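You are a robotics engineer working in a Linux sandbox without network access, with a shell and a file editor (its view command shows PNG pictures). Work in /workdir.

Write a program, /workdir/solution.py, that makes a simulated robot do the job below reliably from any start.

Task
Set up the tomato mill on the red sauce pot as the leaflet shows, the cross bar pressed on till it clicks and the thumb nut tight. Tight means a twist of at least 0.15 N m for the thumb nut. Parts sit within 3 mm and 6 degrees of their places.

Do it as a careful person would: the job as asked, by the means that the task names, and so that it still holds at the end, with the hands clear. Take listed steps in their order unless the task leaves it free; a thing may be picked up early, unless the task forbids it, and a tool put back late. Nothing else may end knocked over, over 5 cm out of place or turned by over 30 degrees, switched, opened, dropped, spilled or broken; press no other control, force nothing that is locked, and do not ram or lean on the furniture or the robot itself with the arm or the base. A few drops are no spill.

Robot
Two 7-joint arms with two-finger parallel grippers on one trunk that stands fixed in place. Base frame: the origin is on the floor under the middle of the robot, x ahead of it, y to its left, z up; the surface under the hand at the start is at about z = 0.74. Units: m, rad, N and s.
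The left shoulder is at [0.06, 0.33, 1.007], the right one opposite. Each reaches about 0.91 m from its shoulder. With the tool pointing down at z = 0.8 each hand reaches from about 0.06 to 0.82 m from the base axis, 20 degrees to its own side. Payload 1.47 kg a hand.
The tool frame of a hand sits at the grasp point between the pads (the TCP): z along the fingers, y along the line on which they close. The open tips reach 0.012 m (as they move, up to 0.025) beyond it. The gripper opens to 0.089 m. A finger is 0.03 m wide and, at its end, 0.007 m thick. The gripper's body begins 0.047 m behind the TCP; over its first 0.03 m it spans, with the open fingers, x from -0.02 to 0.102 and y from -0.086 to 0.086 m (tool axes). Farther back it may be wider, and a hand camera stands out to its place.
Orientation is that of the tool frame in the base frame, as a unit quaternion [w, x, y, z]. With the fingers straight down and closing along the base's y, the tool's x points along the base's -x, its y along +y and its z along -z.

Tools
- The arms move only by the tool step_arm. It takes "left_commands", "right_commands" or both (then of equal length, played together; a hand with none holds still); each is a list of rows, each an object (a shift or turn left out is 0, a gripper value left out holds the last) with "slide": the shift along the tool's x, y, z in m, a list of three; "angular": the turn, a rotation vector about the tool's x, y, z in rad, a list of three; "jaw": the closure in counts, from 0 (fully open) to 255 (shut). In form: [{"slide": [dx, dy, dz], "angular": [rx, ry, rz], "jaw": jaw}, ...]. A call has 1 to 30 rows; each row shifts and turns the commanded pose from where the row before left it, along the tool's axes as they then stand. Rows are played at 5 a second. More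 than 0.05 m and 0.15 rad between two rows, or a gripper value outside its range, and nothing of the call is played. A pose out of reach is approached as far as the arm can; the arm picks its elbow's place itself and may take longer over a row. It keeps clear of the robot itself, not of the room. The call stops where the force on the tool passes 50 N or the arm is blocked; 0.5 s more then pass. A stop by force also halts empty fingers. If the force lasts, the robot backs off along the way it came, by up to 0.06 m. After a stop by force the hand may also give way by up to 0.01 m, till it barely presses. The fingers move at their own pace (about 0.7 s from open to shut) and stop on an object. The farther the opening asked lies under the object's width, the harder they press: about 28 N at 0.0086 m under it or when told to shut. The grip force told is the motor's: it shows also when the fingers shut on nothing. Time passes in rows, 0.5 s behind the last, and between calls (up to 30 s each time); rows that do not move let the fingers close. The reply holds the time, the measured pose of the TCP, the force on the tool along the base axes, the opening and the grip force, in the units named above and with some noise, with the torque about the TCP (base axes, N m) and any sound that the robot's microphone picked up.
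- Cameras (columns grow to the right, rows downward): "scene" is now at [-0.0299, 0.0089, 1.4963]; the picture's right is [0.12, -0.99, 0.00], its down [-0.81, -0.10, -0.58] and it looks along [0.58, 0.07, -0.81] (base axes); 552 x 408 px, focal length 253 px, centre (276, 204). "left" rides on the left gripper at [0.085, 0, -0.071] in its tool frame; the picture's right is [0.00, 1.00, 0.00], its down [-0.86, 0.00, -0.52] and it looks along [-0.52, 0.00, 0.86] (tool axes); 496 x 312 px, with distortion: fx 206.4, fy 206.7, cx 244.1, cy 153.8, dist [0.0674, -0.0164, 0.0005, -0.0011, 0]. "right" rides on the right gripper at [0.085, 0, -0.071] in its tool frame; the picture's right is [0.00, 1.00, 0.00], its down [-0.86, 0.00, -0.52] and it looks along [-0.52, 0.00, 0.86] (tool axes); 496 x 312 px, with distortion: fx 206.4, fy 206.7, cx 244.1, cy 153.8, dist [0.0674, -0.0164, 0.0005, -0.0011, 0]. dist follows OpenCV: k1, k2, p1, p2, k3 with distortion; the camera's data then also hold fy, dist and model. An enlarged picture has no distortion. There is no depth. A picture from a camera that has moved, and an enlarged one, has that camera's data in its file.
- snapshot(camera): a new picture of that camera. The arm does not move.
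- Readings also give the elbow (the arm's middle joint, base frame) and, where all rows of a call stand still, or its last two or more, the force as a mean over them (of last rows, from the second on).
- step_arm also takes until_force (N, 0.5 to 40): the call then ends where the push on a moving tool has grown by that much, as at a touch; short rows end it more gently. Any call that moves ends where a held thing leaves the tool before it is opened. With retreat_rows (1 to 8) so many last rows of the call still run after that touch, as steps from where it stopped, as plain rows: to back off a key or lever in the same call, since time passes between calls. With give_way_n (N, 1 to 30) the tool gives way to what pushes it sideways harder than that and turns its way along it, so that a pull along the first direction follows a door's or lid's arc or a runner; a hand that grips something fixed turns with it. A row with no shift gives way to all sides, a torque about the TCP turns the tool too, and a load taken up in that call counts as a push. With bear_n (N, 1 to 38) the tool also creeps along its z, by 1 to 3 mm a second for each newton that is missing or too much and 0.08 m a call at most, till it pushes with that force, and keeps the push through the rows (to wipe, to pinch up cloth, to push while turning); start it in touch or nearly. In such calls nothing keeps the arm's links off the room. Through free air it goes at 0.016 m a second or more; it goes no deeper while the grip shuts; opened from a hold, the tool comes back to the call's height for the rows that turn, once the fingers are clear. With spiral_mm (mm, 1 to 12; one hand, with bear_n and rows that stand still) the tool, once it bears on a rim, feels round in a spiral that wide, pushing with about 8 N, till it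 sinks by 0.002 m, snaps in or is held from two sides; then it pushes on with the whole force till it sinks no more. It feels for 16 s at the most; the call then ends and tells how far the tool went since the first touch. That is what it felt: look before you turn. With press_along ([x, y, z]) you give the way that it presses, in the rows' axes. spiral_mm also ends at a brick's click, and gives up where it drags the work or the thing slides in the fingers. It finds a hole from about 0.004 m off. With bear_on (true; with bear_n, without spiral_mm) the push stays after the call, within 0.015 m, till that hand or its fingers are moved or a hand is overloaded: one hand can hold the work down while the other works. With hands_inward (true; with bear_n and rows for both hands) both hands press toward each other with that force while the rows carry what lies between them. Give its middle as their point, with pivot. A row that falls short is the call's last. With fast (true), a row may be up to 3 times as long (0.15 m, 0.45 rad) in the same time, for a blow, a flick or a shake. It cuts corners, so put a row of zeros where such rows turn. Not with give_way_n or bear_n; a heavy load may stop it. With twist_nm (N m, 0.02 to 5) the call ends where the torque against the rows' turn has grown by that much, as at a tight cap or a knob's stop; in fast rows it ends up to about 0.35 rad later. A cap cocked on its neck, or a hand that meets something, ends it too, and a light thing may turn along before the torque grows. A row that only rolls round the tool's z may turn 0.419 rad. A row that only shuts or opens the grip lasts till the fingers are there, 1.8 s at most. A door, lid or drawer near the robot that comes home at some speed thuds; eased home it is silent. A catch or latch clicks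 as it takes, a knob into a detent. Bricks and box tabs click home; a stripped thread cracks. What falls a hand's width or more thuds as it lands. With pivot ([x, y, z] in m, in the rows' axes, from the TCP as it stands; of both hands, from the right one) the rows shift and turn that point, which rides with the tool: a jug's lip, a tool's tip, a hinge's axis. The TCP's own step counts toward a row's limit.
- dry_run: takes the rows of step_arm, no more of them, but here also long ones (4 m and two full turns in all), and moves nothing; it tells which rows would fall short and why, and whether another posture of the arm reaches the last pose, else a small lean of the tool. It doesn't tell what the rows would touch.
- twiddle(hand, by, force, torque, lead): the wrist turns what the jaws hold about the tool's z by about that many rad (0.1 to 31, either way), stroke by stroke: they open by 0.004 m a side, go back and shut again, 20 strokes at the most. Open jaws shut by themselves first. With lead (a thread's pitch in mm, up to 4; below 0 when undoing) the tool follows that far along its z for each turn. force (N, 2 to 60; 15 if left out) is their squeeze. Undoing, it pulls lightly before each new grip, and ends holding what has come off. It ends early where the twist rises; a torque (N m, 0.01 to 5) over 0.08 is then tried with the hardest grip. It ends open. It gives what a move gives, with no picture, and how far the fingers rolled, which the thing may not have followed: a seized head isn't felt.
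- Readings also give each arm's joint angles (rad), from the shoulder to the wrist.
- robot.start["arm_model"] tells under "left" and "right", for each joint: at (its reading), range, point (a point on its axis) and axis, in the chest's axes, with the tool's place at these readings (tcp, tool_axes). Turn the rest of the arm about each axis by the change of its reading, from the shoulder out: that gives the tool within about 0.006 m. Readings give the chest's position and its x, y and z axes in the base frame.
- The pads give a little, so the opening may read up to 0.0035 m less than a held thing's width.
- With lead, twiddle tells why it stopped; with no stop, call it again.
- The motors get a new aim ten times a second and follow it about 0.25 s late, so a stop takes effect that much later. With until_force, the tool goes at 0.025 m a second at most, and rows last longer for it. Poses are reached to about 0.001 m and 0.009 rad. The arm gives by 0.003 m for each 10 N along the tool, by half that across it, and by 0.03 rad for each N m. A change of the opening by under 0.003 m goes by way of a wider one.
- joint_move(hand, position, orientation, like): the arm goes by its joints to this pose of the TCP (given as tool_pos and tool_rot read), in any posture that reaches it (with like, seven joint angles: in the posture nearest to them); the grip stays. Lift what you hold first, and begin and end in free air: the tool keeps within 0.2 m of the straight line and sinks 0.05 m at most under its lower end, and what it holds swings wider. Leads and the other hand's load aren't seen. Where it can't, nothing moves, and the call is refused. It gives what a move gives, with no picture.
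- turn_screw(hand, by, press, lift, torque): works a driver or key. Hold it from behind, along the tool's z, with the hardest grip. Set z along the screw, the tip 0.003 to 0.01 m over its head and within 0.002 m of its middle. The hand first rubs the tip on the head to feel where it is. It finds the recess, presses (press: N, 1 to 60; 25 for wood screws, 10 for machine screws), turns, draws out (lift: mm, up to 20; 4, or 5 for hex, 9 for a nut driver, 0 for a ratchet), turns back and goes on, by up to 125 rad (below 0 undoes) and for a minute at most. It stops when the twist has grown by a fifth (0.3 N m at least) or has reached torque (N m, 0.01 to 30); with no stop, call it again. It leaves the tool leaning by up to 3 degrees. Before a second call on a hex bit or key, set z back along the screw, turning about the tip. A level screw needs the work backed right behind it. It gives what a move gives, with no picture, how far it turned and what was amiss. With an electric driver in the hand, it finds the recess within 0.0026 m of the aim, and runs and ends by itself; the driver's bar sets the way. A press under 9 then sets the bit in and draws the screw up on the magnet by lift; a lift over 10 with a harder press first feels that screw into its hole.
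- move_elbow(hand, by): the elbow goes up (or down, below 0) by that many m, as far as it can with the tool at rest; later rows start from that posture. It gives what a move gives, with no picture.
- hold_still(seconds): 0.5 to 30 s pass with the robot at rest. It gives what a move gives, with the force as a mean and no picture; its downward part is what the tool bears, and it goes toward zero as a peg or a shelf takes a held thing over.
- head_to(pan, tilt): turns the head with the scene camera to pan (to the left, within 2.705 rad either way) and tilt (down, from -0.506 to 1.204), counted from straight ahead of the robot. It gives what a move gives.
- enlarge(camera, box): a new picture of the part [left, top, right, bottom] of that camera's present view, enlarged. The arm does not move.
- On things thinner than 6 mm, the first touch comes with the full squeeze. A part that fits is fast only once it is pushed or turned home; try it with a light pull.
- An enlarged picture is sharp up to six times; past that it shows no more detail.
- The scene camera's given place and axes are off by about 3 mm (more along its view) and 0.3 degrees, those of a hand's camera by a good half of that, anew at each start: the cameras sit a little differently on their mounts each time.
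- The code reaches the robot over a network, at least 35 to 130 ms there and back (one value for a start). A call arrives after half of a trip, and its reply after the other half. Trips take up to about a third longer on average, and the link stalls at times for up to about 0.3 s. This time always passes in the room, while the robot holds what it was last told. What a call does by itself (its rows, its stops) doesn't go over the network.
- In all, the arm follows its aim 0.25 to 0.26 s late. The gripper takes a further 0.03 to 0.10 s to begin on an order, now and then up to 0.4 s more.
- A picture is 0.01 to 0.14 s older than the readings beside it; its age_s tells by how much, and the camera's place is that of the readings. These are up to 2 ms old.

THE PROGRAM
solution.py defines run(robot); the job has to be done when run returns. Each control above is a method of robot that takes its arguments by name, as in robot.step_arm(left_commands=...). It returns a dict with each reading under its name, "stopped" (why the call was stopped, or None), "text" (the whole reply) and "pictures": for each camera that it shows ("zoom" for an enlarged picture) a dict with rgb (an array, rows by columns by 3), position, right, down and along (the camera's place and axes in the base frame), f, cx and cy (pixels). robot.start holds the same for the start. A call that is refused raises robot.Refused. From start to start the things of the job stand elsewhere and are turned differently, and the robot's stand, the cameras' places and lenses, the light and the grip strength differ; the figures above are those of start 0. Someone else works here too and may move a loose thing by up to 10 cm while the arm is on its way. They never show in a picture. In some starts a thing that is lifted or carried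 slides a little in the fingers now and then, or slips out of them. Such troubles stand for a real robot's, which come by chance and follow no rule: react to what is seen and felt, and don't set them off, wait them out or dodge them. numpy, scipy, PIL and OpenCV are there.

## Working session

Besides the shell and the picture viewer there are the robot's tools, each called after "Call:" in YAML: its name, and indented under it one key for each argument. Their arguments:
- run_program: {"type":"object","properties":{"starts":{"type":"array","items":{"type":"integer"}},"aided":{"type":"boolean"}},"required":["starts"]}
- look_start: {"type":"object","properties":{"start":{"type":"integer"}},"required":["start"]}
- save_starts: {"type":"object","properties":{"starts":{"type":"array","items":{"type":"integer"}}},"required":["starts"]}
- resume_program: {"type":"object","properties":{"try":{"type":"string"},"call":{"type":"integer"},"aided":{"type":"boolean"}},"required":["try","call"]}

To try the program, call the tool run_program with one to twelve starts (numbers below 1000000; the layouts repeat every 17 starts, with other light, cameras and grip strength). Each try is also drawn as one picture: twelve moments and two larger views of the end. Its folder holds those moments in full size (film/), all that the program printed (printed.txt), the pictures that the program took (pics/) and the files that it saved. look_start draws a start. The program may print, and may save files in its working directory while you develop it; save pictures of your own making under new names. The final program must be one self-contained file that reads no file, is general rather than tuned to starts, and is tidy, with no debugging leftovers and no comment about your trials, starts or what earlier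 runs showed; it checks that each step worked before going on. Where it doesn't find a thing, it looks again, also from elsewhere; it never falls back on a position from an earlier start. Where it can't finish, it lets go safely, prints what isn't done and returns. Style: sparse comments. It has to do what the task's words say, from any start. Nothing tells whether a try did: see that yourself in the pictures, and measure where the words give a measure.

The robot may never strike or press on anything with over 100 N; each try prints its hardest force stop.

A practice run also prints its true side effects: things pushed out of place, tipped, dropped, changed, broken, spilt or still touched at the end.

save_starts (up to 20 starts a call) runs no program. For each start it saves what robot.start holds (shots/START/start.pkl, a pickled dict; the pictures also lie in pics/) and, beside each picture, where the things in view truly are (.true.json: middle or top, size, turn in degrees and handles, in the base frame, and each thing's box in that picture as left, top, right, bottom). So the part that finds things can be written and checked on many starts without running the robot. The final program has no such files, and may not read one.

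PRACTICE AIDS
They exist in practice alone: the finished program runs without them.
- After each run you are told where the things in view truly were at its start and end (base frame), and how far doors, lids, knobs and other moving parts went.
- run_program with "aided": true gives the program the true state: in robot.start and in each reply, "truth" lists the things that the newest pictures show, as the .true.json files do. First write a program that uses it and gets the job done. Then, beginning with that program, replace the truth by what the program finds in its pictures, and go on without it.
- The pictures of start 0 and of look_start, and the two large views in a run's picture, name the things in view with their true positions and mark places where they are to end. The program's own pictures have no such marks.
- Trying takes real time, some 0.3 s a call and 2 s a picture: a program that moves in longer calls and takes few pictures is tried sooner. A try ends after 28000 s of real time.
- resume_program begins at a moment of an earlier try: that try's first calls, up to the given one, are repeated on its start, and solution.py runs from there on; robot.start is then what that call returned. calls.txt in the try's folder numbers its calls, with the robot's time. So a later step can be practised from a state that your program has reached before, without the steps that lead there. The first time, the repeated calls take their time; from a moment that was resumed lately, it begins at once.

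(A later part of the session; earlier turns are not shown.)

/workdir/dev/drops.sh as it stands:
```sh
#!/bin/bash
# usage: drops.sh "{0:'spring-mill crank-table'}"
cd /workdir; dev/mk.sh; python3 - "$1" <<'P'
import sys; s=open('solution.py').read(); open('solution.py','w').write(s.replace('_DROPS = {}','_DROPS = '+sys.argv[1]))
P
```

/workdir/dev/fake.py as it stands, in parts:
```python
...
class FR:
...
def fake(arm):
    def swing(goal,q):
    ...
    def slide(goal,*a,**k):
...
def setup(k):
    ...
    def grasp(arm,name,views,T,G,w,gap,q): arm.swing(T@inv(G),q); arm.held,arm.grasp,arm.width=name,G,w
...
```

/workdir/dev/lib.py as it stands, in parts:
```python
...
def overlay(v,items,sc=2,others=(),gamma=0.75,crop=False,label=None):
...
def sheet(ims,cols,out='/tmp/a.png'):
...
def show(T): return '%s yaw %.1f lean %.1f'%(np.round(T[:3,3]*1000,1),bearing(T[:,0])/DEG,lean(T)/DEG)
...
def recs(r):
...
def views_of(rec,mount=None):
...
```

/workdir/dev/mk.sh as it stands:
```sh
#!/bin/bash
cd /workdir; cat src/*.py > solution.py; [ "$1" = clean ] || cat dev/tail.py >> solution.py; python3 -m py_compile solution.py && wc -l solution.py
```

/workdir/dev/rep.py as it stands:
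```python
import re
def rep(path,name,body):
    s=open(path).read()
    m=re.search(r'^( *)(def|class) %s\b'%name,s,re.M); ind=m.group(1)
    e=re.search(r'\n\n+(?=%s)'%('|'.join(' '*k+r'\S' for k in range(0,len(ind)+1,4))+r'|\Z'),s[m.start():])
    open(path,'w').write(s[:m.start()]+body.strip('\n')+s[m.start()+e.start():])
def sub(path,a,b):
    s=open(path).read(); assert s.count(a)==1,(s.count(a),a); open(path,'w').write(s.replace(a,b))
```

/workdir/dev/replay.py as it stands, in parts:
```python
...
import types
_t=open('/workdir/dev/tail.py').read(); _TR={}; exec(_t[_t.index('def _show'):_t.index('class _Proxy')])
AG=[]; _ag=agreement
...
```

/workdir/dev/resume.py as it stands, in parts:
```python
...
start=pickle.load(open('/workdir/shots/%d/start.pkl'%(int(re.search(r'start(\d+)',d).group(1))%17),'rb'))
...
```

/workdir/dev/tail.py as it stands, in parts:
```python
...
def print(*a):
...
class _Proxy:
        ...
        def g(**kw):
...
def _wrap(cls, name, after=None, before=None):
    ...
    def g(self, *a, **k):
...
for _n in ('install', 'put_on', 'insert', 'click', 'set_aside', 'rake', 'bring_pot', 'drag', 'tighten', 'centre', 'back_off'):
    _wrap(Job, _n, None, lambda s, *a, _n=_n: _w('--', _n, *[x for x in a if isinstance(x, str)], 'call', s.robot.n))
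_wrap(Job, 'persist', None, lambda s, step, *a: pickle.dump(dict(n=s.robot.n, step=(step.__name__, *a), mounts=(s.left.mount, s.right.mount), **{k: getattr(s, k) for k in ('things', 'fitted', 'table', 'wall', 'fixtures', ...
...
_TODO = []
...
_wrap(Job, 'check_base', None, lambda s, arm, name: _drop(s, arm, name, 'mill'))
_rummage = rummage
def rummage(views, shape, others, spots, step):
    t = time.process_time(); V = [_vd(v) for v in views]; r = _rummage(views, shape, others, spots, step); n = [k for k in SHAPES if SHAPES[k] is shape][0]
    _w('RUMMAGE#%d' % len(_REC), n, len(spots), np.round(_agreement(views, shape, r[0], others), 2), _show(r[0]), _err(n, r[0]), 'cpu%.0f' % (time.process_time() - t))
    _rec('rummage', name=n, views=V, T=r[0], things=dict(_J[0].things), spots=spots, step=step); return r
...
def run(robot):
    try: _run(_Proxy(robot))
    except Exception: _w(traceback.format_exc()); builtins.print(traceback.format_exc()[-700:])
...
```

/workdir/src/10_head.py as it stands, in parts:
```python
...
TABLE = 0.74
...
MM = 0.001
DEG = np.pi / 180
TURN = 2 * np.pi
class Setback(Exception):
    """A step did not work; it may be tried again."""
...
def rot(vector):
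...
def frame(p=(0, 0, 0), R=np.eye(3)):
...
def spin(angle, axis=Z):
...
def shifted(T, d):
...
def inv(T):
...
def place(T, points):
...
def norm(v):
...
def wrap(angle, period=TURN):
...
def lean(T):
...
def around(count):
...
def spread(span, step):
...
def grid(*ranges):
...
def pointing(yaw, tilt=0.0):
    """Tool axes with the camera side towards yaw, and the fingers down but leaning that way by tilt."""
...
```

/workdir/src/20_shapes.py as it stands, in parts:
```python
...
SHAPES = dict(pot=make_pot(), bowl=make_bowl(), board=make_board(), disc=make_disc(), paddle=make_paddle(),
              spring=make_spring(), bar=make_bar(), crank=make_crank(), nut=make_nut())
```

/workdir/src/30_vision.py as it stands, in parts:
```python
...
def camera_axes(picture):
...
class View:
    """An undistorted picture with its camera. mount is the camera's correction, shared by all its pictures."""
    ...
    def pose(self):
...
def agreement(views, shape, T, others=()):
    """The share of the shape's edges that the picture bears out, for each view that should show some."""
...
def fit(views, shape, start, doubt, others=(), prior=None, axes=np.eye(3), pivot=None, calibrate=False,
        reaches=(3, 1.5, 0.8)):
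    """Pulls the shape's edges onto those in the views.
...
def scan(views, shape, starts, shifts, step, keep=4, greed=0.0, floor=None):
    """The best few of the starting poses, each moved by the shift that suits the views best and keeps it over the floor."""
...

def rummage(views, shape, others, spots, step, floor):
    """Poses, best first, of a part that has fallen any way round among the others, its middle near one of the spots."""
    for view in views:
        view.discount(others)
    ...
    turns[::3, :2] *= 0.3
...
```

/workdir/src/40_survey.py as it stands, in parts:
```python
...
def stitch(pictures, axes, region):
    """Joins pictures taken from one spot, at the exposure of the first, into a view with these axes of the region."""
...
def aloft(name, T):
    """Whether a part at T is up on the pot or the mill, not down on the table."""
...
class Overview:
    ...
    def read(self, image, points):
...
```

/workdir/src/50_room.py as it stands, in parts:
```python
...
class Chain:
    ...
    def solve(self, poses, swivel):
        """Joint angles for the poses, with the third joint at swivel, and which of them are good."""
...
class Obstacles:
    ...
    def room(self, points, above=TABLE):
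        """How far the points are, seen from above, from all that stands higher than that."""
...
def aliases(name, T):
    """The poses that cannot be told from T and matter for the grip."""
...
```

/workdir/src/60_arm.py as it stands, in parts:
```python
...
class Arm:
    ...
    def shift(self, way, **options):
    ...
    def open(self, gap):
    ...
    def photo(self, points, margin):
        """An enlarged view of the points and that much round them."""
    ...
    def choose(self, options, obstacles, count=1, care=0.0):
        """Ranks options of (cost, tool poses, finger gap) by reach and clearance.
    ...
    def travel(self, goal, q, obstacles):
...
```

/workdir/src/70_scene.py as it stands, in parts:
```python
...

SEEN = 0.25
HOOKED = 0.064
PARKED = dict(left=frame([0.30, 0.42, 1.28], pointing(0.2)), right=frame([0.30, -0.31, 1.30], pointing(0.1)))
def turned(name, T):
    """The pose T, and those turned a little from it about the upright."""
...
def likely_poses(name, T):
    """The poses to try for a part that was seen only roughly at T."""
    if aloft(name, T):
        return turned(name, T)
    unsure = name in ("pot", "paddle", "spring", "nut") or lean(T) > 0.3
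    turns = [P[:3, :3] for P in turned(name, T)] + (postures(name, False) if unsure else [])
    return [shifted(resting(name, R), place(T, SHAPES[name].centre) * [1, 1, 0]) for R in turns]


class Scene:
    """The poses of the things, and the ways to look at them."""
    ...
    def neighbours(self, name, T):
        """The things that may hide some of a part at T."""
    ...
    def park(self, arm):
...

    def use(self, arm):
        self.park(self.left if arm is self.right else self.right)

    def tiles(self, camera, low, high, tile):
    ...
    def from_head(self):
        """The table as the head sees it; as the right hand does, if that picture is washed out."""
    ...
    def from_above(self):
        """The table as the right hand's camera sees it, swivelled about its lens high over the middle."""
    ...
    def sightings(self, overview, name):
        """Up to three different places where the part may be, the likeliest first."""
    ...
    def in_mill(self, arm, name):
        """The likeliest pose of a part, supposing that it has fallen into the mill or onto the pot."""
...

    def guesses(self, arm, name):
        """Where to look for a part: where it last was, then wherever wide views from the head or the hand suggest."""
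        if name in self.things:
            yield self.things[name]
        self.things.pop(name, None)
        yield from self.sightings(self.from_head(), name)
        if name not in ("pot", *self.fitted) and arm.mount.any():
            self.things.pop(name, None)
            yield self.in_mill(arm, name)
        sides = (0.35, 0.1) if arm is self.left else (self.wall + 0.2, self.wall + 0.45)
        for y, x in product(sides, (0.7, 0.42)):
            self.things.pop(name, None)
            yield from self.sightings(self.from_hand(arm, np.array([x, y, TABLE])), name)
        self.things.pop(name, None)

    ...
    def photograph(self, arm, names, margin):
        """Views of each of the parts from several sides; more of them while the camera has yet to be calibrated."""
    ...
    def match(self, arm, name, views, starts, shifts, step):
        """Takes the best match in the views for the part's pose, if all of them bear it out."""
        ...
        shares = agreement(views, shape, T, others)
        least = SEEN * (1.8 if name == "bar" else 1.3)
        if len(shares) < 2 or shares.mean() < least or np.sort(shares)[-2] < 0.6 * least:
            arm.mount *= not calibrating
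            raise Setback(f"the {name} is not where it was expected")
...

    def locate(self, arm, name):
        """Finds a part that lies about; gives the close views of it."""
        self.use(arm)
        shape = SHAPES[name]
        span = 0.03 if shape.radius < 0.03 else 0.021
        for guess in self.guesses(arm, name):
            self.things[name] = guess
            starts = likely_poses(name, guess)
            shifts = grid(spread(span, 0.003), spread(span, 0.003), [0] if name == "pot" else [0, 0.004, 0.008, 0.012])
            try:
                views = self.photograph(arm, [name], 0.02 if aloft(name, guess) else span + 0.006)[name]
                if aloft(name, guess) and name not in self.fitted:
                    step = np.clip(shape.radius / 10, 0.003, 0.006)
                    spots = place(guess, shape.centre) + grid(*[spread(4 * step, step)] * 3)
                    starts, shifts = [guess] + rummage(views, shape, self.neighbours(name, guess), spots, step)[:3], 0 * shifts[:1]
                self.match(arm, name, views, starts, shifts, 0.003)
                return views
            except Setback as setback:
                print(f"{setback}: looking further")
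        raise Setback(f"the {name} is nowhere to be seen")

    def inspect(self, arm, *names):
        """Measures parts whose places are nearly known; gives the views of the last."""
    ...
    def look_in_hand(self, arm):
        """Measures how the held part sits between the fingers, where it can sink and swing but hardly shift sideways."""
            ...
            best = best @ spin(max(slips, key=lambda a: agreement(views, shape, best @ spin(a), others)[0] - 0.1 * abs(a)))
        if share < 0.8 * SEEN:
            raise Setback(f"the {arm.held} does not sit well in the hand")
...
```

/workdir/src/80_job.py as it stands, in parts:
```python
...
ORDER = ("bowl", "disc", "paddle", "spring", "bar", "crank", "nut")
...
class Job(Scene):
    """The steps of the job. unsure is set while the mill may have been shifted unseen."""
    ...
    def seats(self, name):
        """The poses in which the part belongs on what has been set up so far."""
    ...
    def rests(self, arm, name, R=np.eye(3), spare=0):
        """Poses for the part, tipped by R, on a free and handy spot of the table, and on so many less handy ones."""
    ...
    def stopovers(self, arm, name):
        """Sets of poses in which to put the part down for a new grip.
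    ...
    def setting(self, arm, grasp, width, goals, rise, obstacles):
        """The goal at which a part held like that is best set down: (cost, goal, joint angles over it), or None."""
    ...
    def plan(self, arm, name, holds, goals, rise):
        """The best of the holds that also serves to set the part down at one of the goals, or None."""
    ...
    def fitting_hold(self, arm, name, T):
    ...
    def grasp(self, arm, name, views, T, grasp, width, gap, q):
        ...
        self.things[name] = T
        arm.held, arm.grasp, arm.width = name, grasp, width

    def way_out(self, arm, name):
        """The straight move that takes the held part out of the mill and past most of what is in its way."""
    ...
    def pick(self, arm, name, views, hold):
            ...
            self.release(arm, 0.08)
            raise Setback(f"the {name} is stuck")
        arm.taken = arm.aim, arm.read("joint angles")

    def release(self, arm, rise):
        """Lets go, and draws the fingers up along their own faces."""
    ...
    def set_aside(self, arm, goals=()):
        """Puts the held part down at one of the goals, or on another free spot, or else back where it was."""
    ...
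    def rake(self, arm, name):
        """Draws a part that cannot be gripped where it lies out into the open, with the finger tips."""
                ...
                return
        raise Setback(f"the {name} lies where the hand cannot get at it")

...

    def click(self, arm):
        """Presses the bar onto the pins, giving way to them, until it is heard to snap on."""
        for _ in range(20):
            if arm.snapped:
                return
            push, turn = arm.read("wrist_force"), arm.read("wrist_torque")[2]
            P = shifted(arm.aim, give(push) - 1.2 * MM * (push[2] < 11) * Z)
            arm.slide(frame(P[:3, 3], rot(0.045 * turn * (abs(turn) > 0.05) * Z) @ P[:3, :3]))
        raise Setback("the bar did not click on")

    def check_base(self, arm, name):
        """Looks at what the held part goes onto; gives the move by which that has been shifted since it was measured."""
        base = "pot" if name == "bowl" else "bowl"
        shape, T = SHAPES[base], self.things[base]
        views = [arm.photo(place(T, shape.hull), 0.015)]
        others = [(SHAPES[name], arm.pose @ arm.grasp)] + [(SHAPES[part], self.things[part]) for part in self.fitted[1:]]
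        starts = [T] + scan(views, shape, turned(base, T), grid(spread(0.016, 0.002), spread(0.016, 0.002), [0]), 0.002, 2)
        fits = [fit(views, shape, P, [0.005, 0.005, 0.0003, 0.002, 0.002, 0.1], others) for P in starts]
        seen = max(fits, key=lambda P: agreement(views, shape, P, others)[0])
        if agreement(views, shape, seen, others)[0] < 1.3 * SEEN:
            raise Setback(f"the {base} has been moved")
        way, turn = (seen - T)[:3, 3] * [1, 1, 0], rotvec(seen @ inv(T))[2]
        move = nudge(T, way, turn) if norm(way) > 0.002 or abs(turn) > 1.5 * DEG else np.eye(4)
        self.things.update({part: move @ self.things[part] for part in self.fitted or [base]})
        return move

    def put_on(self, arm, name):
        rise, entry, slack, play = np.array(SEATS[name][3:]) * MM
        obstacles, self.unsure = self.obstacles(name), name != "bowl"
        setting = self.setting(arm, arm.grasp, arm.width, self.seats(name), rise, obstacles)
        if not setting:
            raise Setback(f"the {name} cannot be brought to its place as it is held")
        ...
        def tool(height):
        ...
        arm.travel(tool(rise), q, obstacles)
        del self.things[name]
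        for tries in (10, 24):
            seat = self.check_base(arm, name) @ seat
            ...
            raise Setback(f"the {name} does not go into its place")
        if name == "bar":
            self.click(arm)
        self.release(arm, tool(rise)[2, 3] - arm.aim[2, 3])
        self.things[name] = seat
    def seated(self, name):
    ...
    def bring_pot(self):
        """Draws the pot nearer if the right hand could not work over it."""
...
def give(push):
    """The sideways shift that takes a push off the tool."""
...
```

```bash
cd /workdir; cat > /tmp/e3.py <<'E'
exec(open('/workdir/dev/rep.py').read())
V,S,C,J,A='src/30_vision.py','src/40_survey.py','src/70_scene.py','src/80_job.py','src/60_arm.py'
sub(C,'''SEEN = 0.25
''','''# The share of a thing's edges that the pictures must bear out.
SEEN = dict(pot=0.27, bowl=0.36, disc=0.36, paddle=0.4, spring=0.33, bar=0.45, crank=0.42, nut=0.33)
''')
sub(C,'''unsure = name in ("pot", "paddle", "spring", "nut") or lean(T) > 0.3''','''unsure = name not in ("bar", "crank") or lean(T) > 0.3''')
sub(C,'''    def use(self, arm):
        self.park(self.left if arm is self.right else self.right)
''','''    def other(self, arm):
        return self.left if arm is self.right else self.right

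    def use(self, arm):
        self.park(self.other(arm))
''')
rep(C,'guesses','''
    def guesses(self, arm, name):
        """Where to look for a part: where it last was, then where the head, a look into the mill or one from above suggest."""
        if name in self.things:
            yield self.things[name]
        self.things.pop(name, None)
        yield from self.sightings(self.from_head(), name)
        self.things.pop(name, None)
        if name not in ("pot", *self.fitted) and arm.mount.any():
            yield self.in_mill(arm, name)
        self.things.pop(name, None)
        yield from self.sightings(self.from_above(), name)
        self.things.pop(name, None)
''')
sub(C,'''        least = SEEN * (1.8 if name == "bar" else 1.3)
        if len(shares) < 2 or shares.mean() < least or np.sort(shares)[-2] < 0.6 * least:
''','''        spare = 1 if aloft(name, T) and name not in self.fitted else len(shares) - 1
        if len(shares) < 2 or shares.mean() < SEEN[name] or np.sort(shares)[spare - 1] < 0.7 * SEEN[name]:
''')
rep(C,'locate','''
    def locate(self, arm, name):
        """Finds a part that lies about; gives the close views of it."""
        shape = SHAPES[name]
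        span = 0.03 if shape.radius < 0.03 else 0.021
        for guess in self.guesses(arm, name):
            self.use(arm)
            self.things[name] = guess
            starts = likely_poses(name, guess)
            shifts = grid(spread(span, 0.003), spread(span, 0.003), [0] if name == "pot" else [0, 0.004, 0.008, 0.012])
            try:
                views = self.photograph(arm, [name], 0.02 if aloft(name, guess) else span + 0.006)[name]
                if aloft(name, guess) and name not in self.fitted:
                    others, step = self.neighbours(name, guess), np.clip(shape.radius / 10, 0.003, 0.006)
                    spots = place(guess, shape.centre) + grid(*[spread(4 * step, step)] * 3)
                    starts, shifts = [guess] + rummage(views, shape, others, spots, step, self.floor)[:3], np.zeros((1, 3))
                self.match(arm, name, views, starts, shifts, 0.003)
                return views
            except Setback as setback:
                print(f"{setback}: looking further")
        raise Setback(f"the {name} is nowhere to be seen")
''')
sub(C,'if share < 0.8 * SEEN:','if share < 0.2:')
sub(J,'[0] < 1.3 * SEEN:','[0] < 0.33:')
rep(J,'fetch','''
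    def relay(self, hand, arm, name, views):
        """Lets that hand move the part to where the arm can grip it better; tells whether it could."""
        holds = self.holds(hand, name, self.things[name], True)
        for goals in self.stopovers(arm, name) if holds else []:
            hold = self.plan(hand, name, holds, goals, 0.06)
            if hold:
                self.use(hand)
                self.pick(hand, name, views, hold)
                self.set_aside(hand, goals)
                return True
        return False

    def fetch(self, arm, name):
        """Picks the part up in a grip fit for its seat; first moves it to where that can be had, if need be."""
        for _ in range(5):
            views = self.locate(arm, name)
            if self.seated(name) and (name != "bar" or arm.snapped):
                return
            hold = self.fitting_hold(arm, name, self.things[name])
            if hold:
                self.pick(arm, name, views, hold)
                return self.look_in_hand(arm)
            if not any(self.relay(hand, arm, name, views) for hand in (arm, self.other(arm))):
                self.rake(arm, name)
        raise Setback(f"no good grip was found on the {name}")
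''')
sub(J,'''        raise Setback(f"the {name} lies where the hand cannot get at it")''','''        del self.things[name]
        raise Setback(f"the {name} lies where the hand cannot get at it")''')
rep(J,'click','''
    def click(self, arm):
        """Presses the bar onto the pins, giving way to them; tells whether it was heard to snap on."""
        for _ in range(20):
            if not arm.snapped:
                push, turn = arm.read("wrist_force"), arm.read("wrist_torque")[2]
                P = shifted(arm.aim, give(push) - 1.2 * MM * (push[2] < 14) * Z)
                arm.slide(frame(P[:3, 3], rot(0.045 * turn * (abs(turn) > 0.05) * Z) @ P[:3, :3]))
        return arm.snapped

    def turn_over(self):
        """Passes the bar on edge to the left hand, which lays it down other side up."""
        giver, taker, obstacles = self.right, self.left, self.obstacles("bar")
        poses = [frame(spot, rot(roll * Y) @ rot(X * TURN / 4)) for spot in grid((0.36, 0.44), spread(0.1, 0.1), [1.12])
                 for roll in around(8)]
        options = [(-obstacles.room(T[:3, 3], 0.8), [T @ inv(giver.grasp)], giver.gap) for T in poses]
        grasps = [giver.grasp @ frame(x * X) for x in (0.05, -0.05)]
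        grasps, gap = grasps + [spin(np.pi) @ grasp for grasp in grasps], giver.width + 0.02
        for _, i, q in giver.choose(options, obstacles, 12):
            flipped = aliases("bar", poses[i])[1]
            ways = [(0, [flipped @ inv(grasp) @ frame(-d * Z) for d in (0.07, 0)], gap) for grasp in grasps]
            for _, j, q_taker in taker.choose(ways, obstacles):
                giver.travel(options[i][1][0], q, obstacles)
                self.look_in_hand(giver)
                T = aliases("bar", giver.pose @ giver.grasp)[1]
                self.grasp(taker, "bar", [giver.photo(place(T, SHAPES["bar"].hull), 0.01)], T, grasps[j], giver.width, gap, q_taker)
                giver.open(gap)
                giver.slide(giver.aim @ frame(-0.07 * Z))
                self.use(taker)
                return self.set_aside(taker, self.rests(giver, "bar", spare=3))
''')
sub(J,'''        if name == "bar":
            self.click(arm)
''','''        if name == "bar" and not self.click(arm):
            arm.shift((tool(rise)[2, 3] - arm.aim[2, 3]) * Z, step=0.005)
            self.turn_over()
            raise Setback("the bar did not click on")
''')
sub(J,'''        arm.held, arm.grasp, arm.width = name, grasp, width
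''','''        arm.held, arm.grasp, arm.width = name, grasp, width
        arm.taken = shifted(arm.aim, 0.04 * Z), arm.read("joint angles")
''')
sub(J,'''        arm.taken = arm.aim, arm.read("joint angles")

''','''
''')
T='dev/tail.py'
s=open(T).read()
import re
s=re.sub(r"_LAY = .*\n","",s)
s=s.replace("k = int(norm(np.array(_LAY) - robot.start['right_tool_pos']).argmin());","k = int(os.getcwd().split('start')[-1].split('_')[0]);")
s=s.replace("def rummage(views, shape, others, spots, step):","def rummage(views, shape, others, spots, step, floor):").replace("_rummage(views, shape, others, spots, step)","_rummage(views, shape, others, spots, step, floor)")
s=s.replace("'rake', ","'rake', 'turn_over', 'from_above', ")
s=s.replace("_rummage = rummage","""_fh = Scene.from_head
Scene.from_head = lambda s: (s.park(s.left), s.park(s.right), s.from_above())[2] if 'above' in _TODO else _fh(s)
_ck = Job.click
def _click(s, arm):
    if 'flip' in _TODO: _TODO.remove('flip'); return False
    return _ck(s, arm)
Job.click = _click
_rummage = rummage""")
open(T,'w').write(s)
E
python3 /tmp/e3.py; grep -n "taken" src/*.py; cat dev/fake.py dev/t_plan.py dev/resume.py; sed -n 1,40p dev/t_fall.py
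```

```text
src/40_survey.py:4:    """Joins pictures taken from one spot, at the exposure of the first, into a view with these axes of the region."""
src/40_survey.py:103:        """Keeps what is seen there from being taken for something else."""
src/60_arm.py:12:        self.held, self.grasp, self.taken, self.width, self.snapped = None, None, None, 0, False
src/80_job.py:128:        arm.taken = shifted(arm.aim, 0.04 * Z), arm.read("joint angles")
src/80_job.py:169:        stop = (shifted(setting[1], 0.06 * Z) @ inv(arm.grasp), setting[2]) if setting else arm.taken
src/80_job.py:383:        """Finds the bowl on the pot; the pot and what has been fitted are where it has taken them."""
exec(open('/workdir/dev/lib.py').read())
class FR:
    class Refused(Exception): pass
def fake(arm):
    def swing(goal,q):
        arm.aim=goal; arm.readings[arm.side+'_joint angles']=q; setp(goal); arm.n+=1
    def setp(goal):
        arm.readings[arm.side+'_tool_pos']=goal[:3,3]; arm.readings[arm.side+'_tool_rot']=np.roll(Rotation.from_matrix(goal[:3,:3]).as_quat(),1)
    def slide(goal,*a,**k):
        arm.aim=goal; setp(goal); arm.readings[arm.side+'_joint angles']=arm.chain.solve(goal[None],arm.read('joint angles')[2])[0][0]; return True
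    arm.steer=lambda *a: None; arm.n=0; arm.swing=swing; arm.slide=slide; arm.play=lambda *a,**k: True
def setup(k):
    s=survey_data(k); v=View(stitch(s['full'],s['tiles'])); o=Overview(v); TR=tdict(s['truth']); c=o.leaflet(); tb=o.table()
    things,cn=pickle.load(open('/tmp/things%d.pkl'%k,'rb'))
    for n in TR:
        if n in things and TR[n]['tilt']<1: things[n]=from_truth(TR[n])
        elif n=='spring': things[n]=shifted(resting(n,rot((TR[n]['yaw']*DEG)*Z)@rot(X*TURN/4)),np.array(TR[n]['centre'])*[1,1,0])
    r=FR(); r.start=pickle.load(open('/workdir/shots/%d/start.pkl'%k,'rb')); j=Job(r); fake(j.left); fake(j.right)
    j.park(j.left); j.park(j.right)
    j.table=tb; j.wall=tb[1]-0.013; j.things=things
    j.fixtures=np.vstack([resample(resample(np.array([c[:2],c[:1:-1]]),0.01).swapaxes(0,1),0.01).reshape(-1,3),cn.reshape(-1,3)])
    j.locate=lambda *a: []
    def grasp(arm,name,views,T,G,w,gap,q): arm.swing(T@inv(G),q); arm.held,arm.grasp,arm.width=name,G,w
    j.grasp=grasp; j.put_down=lambda arm,d:(arm.shift(-d*Z),j.release(arm,.07))
    return j
exec(open('/workdir/dev/fake.py').read())
for k in map(int,sys.argv[1:]):
    j=setup(k); things=j.things; grasp=j.grasp
    p0=things['pot'][:3,3].copy(); j.bring_pot()
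    out='L%d pot %s'%(k,np.round((j.things['pot'][:3,3]-p0)[:2]*1000))
    for n in ORDER:
        t=time.time(); arm=j.left if n=='bowl' else j.right; out+=' | '+n[:3]
        try:
            for it in range(4):
                g=j.fitting_hold(arm,n,j.things[n])
                if g: break
                R=j.rests(arm,n); g=j.plan(arm,n,j.holds(arm,n,j.things[n],True),R,0.06)
                if g: P=g[0]@inv(g[1]); grasp(arm,n,0,*g); j.set_aside(arm); out+=' relay(t%.0f->%s)'%(np.arccos(-P[2,2])/DEG,np.round(j.things[n][:2,3],2))
                else: j.rake(arm,n); out+=' rake'
            P=g[0]@inv(g[1]); st=j.setting(arm,g[1],g[2],j.seats(n),SEATS[n][3]*MM,j.obstacles(n)); Q=st[1]@inv(g[1])
            out+=' t%.0f/%.0f c%.1f'%(np.arccos(-P[2,2])/DEG,np.arccos(np.clip(-Q[2,2],-1,1))/DEG,st[0]); j.things[n]=st[1]; j.fitted.append(n)
        except Setback as e: out+=' '+str(e); j.things[n]=j.seats(n)[0]
        if time.time()-t>4: out+=' (%.0fs)'%(time.time()-t)
    try: j.over_nut(); b=j.block_crank(); out+=' | post %.0f q7 %.1f'%(bearing((b-j.things['nut'])[:3,3])/DEG,j.right.read('joint angles')[6])
    except Setback as e: out+=' '+str(e)
    print(out,flush=True)
# usage: resume.py RUN step [part]  -> builds solution.py that starts at that step; prints the call to resume from
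import sys,pickle,glob,re,base64,zlib,os,numpy as np
d=glob.glob('/workdir/runs/'+sys.argv[1]+'*')[0]; f=open(d+'/state.pkl','rb')
idx='survey bowl disc paddle spring bar crank nut tighten centre'.split().index(sys.argv[2])
for _ in range(idx+1): st=pickle.load(f)
st['idx']=idx
start=pickle.load(open('/workdir/shots/%d/start.pkl'%(int(re.search(r'start(\d+)',d).group(1))%17),'rb'))
for p in start['pictures'].values(): p['rgb']=np.zeros_like(p['rgb'])
os.system('/workdir/dev/mk.sh'); s=open('/workdir/solution.py').read()
open('/workdir/solution.py','w').write(s.replace('_RESUME = None','_RESUME = %r'%base64.b64encode(zlib.compress(pickle.dumps((st,start))))))
print(d,'call',st['n'])
# usage: t_fall.py seed cases layouts : plans for parts fallen into the mill
exec(open('/workdir/dev/fake.py').read())
rng=np.random.default_rng(int(sys.argv[1]))
CASES=dict(sprT=('spring',rot(np.pi/2*X),0.052),sprR=('spring',rot(np.pi/2*Y),0.036),nutW=('nut',np.eye(3),0.047),nutM=('nut',np.eye(3),0.033),nutS=('nut',rot(np.pi/2*X),0.045),nutU=('nut',rot(np.pi*X),0.04),crank=('crank',None,0.04),paddle=('paddle',None,0.02),disc=('disc',None,0.02),bar=('bar',None,0.045))
for k in map(int,sys.argv[3:]):
  for c in sys.argv[2].split(','):
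    n,R0,rad=CASES[c]; j=setup(k); j.bring_pot(); S=SHAPES[n]
    for m in ORDER[:ORDER.index(n)]:
        st=j.seats(m); j.things[m]=st[rng.integers(len(st)//(2 if m=='spring' else 1))]; j.fitted.append(m)
    ob=j.obstacles(n); foot=j.things['bowl'][:3,3]; best=None
    low=Obstacles(j.wall,np.vstack([place(j.things[m],SHAPES[m].hull) for m in j.fitted]))
    def depth(T):
        h=place(T,S.hull[::3])-foot; r=norm(h[:,:2]); out=(r>0.0606+np.clip(h[:,2]-.013,0,1)*.537)&(h[:,2]<.077)&(r<.1)
        return low.gaps(h+foot).min()<0.0016 or out.any() or (h[:,2][r<.1]<0.006).any()
    az=rng.uniform(0,TURN)
    for it in range(1 if R0 is not None else 150):
        R=rot(az*Z)@R0 if R0 is not None else Rotation.random(random_state=rng).as_matrix() if n in('crank','bar') else rot(rng.uniform(.35,.7)*heading(rng.uniform(0,TURN)))@rot(rng.uniform(0,TURN)*Z)
        p=foot+rad*heading(az)*(1 if R0 is not None else rng.uniform(.5,1.3))
        for z in np.arange(0.012,0.13,0.001 if R0 is not None else 0.003):
            T=frame(p+z*Z-R@S.centre,R)
            if not depth(T):
                if best is None or z<best[0]: best=z,T
                break
    T=j.things[n]=best[1]; out='L%d %s az%.0f z%.0f'%(k,c,wrap(az-bearing(j.things['bowl'][:,0]))/DEG,best[0]*1000); t=time.time()
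    def grasp(arm,name,views,T,G,w,gap,q):
        global out; arm.swing(T@inv(G),q); arm.held,arm.grasp,arm.width=name,G,w; arm.readings['right_finger_gap']=w; out+=' | l%.0f tilt%.0f w%.0f'%(lean(T)/DEG,np.arccos(min(1,-arm.pose[2,2]))/DEG,w*1000)
        if aloft(name,T): out+=' way %s'%np.round(j.way_out(arm,name)*1000)
    j.grasp=grasp; j.look_in_hand=lambda a:None
    def pd(arm,d):
        global out; arm.shift(-d*Z); out+='>%.0f'%(np.arccos(min(1,-arm.pose[2,2]))/DEG); j.release(arm,.07); out+='(l%.0f)'%(lean(j.things[n])/DEG)
    j.put_down=pd
    try: j.fetch(j.right,n); out+=' OK'
    except Setback as e: out+=' '+str(e)[-25:]
    print(out,'%.0fs'%(time.time()-t),flush=True)
```

```bash
cd /workdir; export OMP_NUM_THREADS=1 OPENBLAS_NUM_THREADS=1; cat > /tmp/e4.py <<'E'
exec(open('/workdir/dev/rep.py').read())
J='src/80_job.py'
sub(J,'''        arm.taken = shifted(arm.aim, 0.04 * Z), arm.read("joint angles")
''','')
sub(J,'''            raise Setback(f"the {name} is stuck")
''','''            raise Setback(f"the {name} is stuck")
        arm.taken = arm.aim, arm.read("joint angles")
''')
rep(J,'turn_over','''
    def turn_over(self):
        """Passes the bar on edge to the left hand, which lays it down other side up."""
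        giver, taker, obstacles = self.right, self.left, self.obstacles("bar")
        self.things["bar"] = giver.pose @ giver.grasp
        gap, rests = giver.width + 0.02, self.rests(giver, "bar", spare=3)
        grasps = [spin(flip) @ giver.grasp @ frame(x * X) for flip in around(2) for x in (0.05, -0.05)]
        poses = [frame(spot, rot(roll * Y) @ rot(X * TURN / 4)) for spot in grid((0.36, 0.44), spread(0.1, 0.1), [1.12])
                 for roll in around(8)]
        offers = [(-obstacles.room(T[:3, 3], 0.8), [T @ inv(giver.grasp)], giver.gap) for T in poses]
        for (_, i, q), grasp in product(giver.choose(offers, obstacles, 12), grasps):
            P = aliases("bar", poses[i])[1] @ inv(grasp)
            ranked = taker.choose([(0, [P @ frame(-0.07 * Z), P], gap)], obstacles)
            if ranked and self.setting(taker, grasp, giver.width, rests, 0.06, obstacles):
                giver.travel(offers[i][1][0], q, obstacles)
                self.look_in_hand(giver)
                T = aliases("bar", giver.pose @ giver.grasp)[1]
                self.grasp(taker, "bar", [giver.photo(place(T, SHAPES["bar"].hull), 0.01)], T, grasp, giver.width, gap, ranked[0][2])
                giver.open(gap)
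                giver.slide(giver.aim @ frame(-0.07 * Z))
                self.use(taker)
                return self.set_aside(taker, rests)
''')
sub('dev/fake.py',"v=View(stitch(s['full'],s['tiles']))","v=View(stitch([s['full']]+s['tiles'],camera_axes(s['full']),grid((0.15,0.9),(-0.68,0.55),(TABLE,TABLE+0.12))))")
sub('dev/t_survey.py',"v=View(stitch(s['full'],s['tiles']))","v=View(stitch([s['full']]+s['tiles'],camera_axes(s['full']),grid((0.15,0.9),(-0.68,0.55),(TABLE,TABLE+0.12))))")
E
python3 /tmp/e4.py; ls /tmp/things*.pkl | wc -l; cat > /tmp/t_over.py <<'E'
exec(open('/workdir/dev/fake.py').read())
for k in map(int,sys.argv[1:]):
    j=setup(k); j.bring_pot(); n='bar'; t=time.time()
    for m in ORDER[:4]: j.things[m]=j.seats(m)[0]; j.fitted.append(m)
    j.things[n]=j.rests(j.right,n)[0]; g=j.fitting_hold(j.right,n,j.things[n]); j.grasp(j.right,n,0,*g)
    st=j.setting(j.right,g[1],g[2],j.seats(n),.068,j.obstacles(n)); j.right.swing(shifted(st[1],.068*Z)@inv(g[1]),st[2]); j.right.readings['right_finger_gap']=.024
    j.look_in_hand=lambda a: print('  give',show(a.pose@a.grasp),np.round(a.read('joint angles'),2),a.n); j.right.photo=lambda *a:0
    G=j.grasp; j.grasp=lambda arm,*a:(G(arm,*a),print('  take',np.round(a[-1],2)))
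    j.turn_over(); print(k,show(j.things[n]),j.left.n,'%.0fs'%(time.time()-t))
    for tilt in (0,19,38):
        R=pointing(0,tilt*DEG); P=frame([0.52,-0.1,1.3]-R@j.right.eye[:3,3],R); print(j.right.chain.solve(P[None],0))
E
python3 /tmp/t_over.py 0 16; python3 - <<'E'
exec(open('/workdir/dev/lib.py').read())
r=recs('032_start49')[9]; views=views_of(r); t=time.process_time()
S=SHAPES['bowl']; st=likely_poses('bowl',r['guess']); sh=grid(spread(.021,.003),spread(.021,.003),[0,.004,.008,.012])
for T in scan(views,S,st,sh,.003):
    T=fit(views,S,T,[0.01,0.01,0.004,0.05,0.05,0.3],reaches=(5,3,1.5)); print(show(T),agreement(views,S,T))
print(time.process_time()-t,r['truth']['bowl']['yaw'])
E
```

```text
17
  give [ 360. -100. 1120.] yaw 0.0 lean 90.0 [-0.18 -0.47  0.    2.64  1.47  1.72 -0.61] 4
  take [ 0.32 -0.24  0.    2.44  1.76  1.32  2.49]
0 [263.   3. 740.] yaw 90.0 lean 0.0 3 3s
(array([[0.5507, 0.0304, 0.    , 1.232 , 0.    , 1.8791, 0.5509]]), array([ True]))
(array([[ 0.6144, -0.2076,  0.    ,  1.6699, -0.1913,  1.408 ,  0.6198]]), array([ True]))
(array([[ 0.63  , -0.3366,  0.    ,  1.9802, -0.4506,  0.9843,  0.7834]]), array([ True]))
  give [ 360. -100. 1120.] yaw 0.0 lean 90.0 [-0.18 -0.47  0.    2.64  1.47  1.72 -0.61] 4
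  take [ 0.32 -0.24  0.    2.44  1.76  1.32  2.49]
16 [322. 252. 740.] yaw 135.0 lean 0.0 4 2s
(array([[ 0.5506,  0.0278,  0.    ,  1.2373, -0.    ,  1.8763,  0.5506]]), array([ True]))
(array([[ 0.614 , -0.2091,  0.    ,  1.6733, -0.1913,  1.4058,  0.6197]]), array([ True]))
(array([[ 0.6293, -0.3373,  0.    ,  1.9826, -0.4508,  0.9823,  0.7834]]), array([ True]))
[490.5 245.3 740.3] yaw 179.8 lean 0.2 [0.7021 0.6371 0.4818 0.4546]
[490.5 245.3 740.3] yaw 173.6 lean 0.2 [0.7074 0.623  0.4359 0.4551]
[490.5 245.3 740.3] yaw 177.2 lean 0.2 [0.7118 0.6323 0.4787 0.4629]
[490.5 245.3 740.3] yaw 171.4 lean 0.2 [0.6947 0.6375 0.4626 0.4632]
6.734611686 -5.0
```

```bash
cd /workdir; export OMP_NUM_THREADS=1 OPENBLAS_NUM_THREADS=1; rm -f /tmp/a.png; python3 - <<'E'
exec(open('/workdir/dev/lib.py').read())
r=recs('032_start49')[9]; views=views_of(r); S=SHAPES['bowl']; T=r['T']
A=[(a,agreement(views,S,T@spin(a*DEG))) for a in np.arange(0,360,1.5)]
for a,s in sorted(A,key=lambda x:-x[1].sum())[:6]: print(wrap(a+170.4,360),s)
sheet([overlay(v,[(S,T)],1.0,(),0.65) for v in views],2)
E
```

```text
84.89999999999998 [0.8517 0.7975 0.6661 0.6625]
-95.10000000000002 [0.7541 0.759  0.5725 0.5824]
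83.39999999999998 [0.7518 0.7042 0.5589 0.5638]
81.89999999999998 [0.7757 0.6914 0.5676 0.5419]
86.39999999999998 [0.7533 0.7092 0.5399 0.554 ]
80.39999999999998 [0.7783 0.6945 0.556  0.5268]
```

View /tmp/a.png

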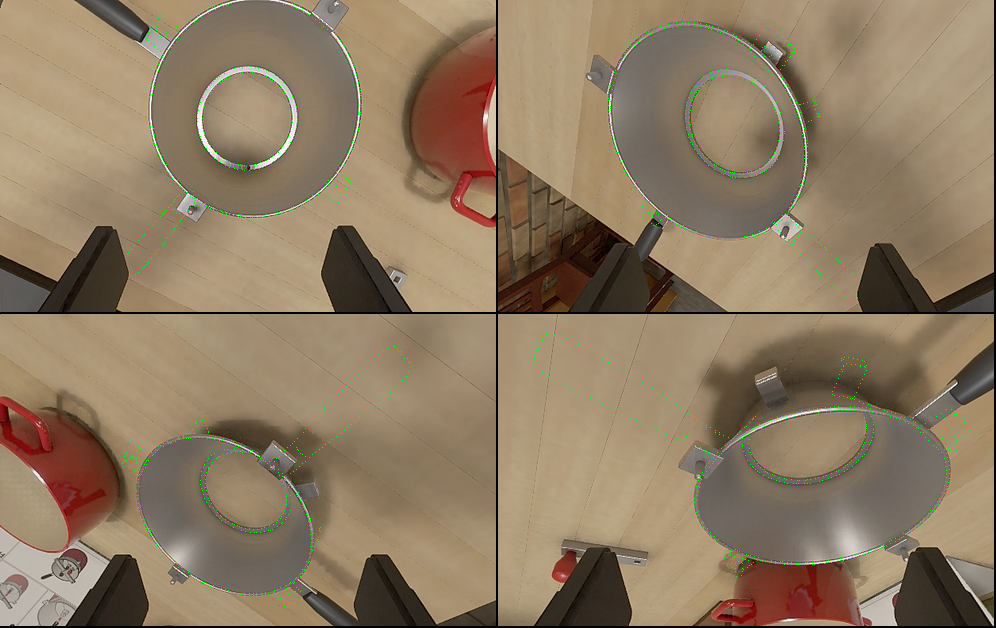

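```bash
cd /workdir; export OMP_NUM_THREADS=1 OPENBLAS_NUM_THREADS=1; python3 - <<'E'
exec(open('/workdir/dev/rep.py').read())
C='src/70_scene.py'
sub(C,'''    if aloft(name, T):
        return turned(name, T)
    unsure = name not in ("bar", "crank") or lean(T) > 0.3
''','''    if name == "bowl" or aloft(name, T):
        return turned(name, T) + [T @ spin(a) for a in around(120) if name == "bowl"]
    unsure = name in ("pot", "paddle", "spring", "nut") or lean(T) > 0.3
''')
E
python3 - <<'E'
exec(open('/workdir/dev/lib.py').read())
r=recs('032_start49')[9]; views=views_of(r); t=time.process_time()
S=SHAPES['bowl']; st=likely_poses('bowl',r['guess']); sh=grid(spread(.021,.003),spread(.021,.003),[0,.004,.008,.012])
for T in scan(views,S,st,sh,.003):
    T=fit(views,S,T,[0.01,0.01,0.004,0.05,0.05,0.3],reaches=(5,3,1.5)); print(show(T),agreement(views,S,T))
print(time.process_time()-t,r['truth']['bowl']['yaw'])
E
(python3 dev/t_survey.py 0 1 2 3 4 5 6 7 8 & python3 dev/t_survey.py 9 10 11 12 13 14 15 16; wait) | cut -c1-200
```

```text
[490.6 245.3 740.3] yaw 85.0 lean 0.2 [0.8454 0.7961 0.6759 0.6903]
[490.6 245.3 740.3] yaw 85.0 lean 0.2 [0.8452 0.7959 0.6742 0.6879]
[490.5 245.2 740.3] yaw -94.9 lean 0.2 [0.7525 0.7545 0.5896 0.6061]
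[490.6 245.3 740.2] yaw 80.5 lean 0.2 [0.7703 0.6896 0.5606 0.5318]
4.636543564 -5.0
L0 [ 0.183 -0.484  0.639] | pot 0.39/0.08 e4 y-1 t0/0 1s | spr 0.48/0.08 e19 y0 t89/0 1s 
L9 [ 0.283 -0.684  0.441] | pot 0.38/0.11 e4 y-0 t0/0 1s 
L1 [ 0.29  -0.475  0.646] | pot 0.44/0.14 e10 y-1 t0/0 1s | spr 0.40/0.11 e25 y0 t0/0 1s 
L10 [ 0.182 -0.583  0.541] | pot 0.44/0.06 e4 y1 t0/0 1s | spr 0.46/0.07 e16 y0 t91/0 1s 
L2 [ 0.228 -0.475  0.638] | pot 0.47/0.06 e6 y-11 t0/0 1s 
L11 [ 0.231 -0.526  0.586] | pot 0.58/0.06 e2 y0 t0/0 1s 
L3 [ 0.232 -0.528  0.598] | pot 0.42/0.08 e3 y-1 t0/0 1s 
L12 [ 0.282 -0.48   0.635] | pot 0.55/0.12 e4 y-7 t0/0 1s 
L4 [ 0.185 -0.536  0.596] | pot 0.32/0.07 e8 y-13 t0/0 1s 
L13 [ 0.177 -0.578  0.535] | pot 0.71/0.08 e7 y-0 t0/0 1s 
L5 [ 0.228 -0.479  0.638] | pot 0.46/0.08 e5 y-1 t0/0 1s 
L14 [ 0.18  -0.479  0.636] | pot 0.62/0.08 e1 y0 t0/0 1s 
L6 [ 0.177 -0.581  0.541] | pot 0.54/0.08 e3 y0 t0/0 1s 
L15 [ 0.182 -0.579  0.542] | pot 0.51/0.05 e2 y-0 t0/0 1s | spr 0.38/0.05 e15 y0 t0/0 0s 
L7 [ 0.231 -0.534  0.596] | pot 0.37/0.09 e2 y-0 t0/0 1s 
L16 [ 0.182 -0.535  0.585] | pot 0.68/0.07 e5 y-0 t0/0 1s 
L8 [ 0.178 -0.475  0.64 ] | pot 0.42/0.07 e4 y-6 t0/0 1s 
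```

```bash
cd /workdir; python3 - <<'E'
s=open('dev/tail.py').read()
a=s.index("_ck = Job.click"); b=s.index("_rummage = rummage")
s=s[:a]+'''def _flip(s, arm, name):
    if name == 'bar' and 'flip' in _TODO: _TODO.remove('flip'); arm.shift(0.15 * Z); s.turn_over(); raise Setback('flipped')
_wrap(Job, 'put_on', None, _flip)
'''+s[b:]
s=s.replace("_wrap(Job, _n, None,","_wrap(Scene if _n == 'from_above' else Job, _n, None,")
open('dev/tail.py','w').write(s)
E
dev/drops.sh "{204:'flip',205:'above',207:'bowl-mill',208:'disc-mill',209:'paddle-mill',210:'crank-mill',211:'bar-mill'}"; python3 -c "
import ast;ast.parse(open('/workdir/solution.py').read())"; python3 -m pyflakes solution.py 2>/dev/null | head
```

```text
2052 solution.py
```

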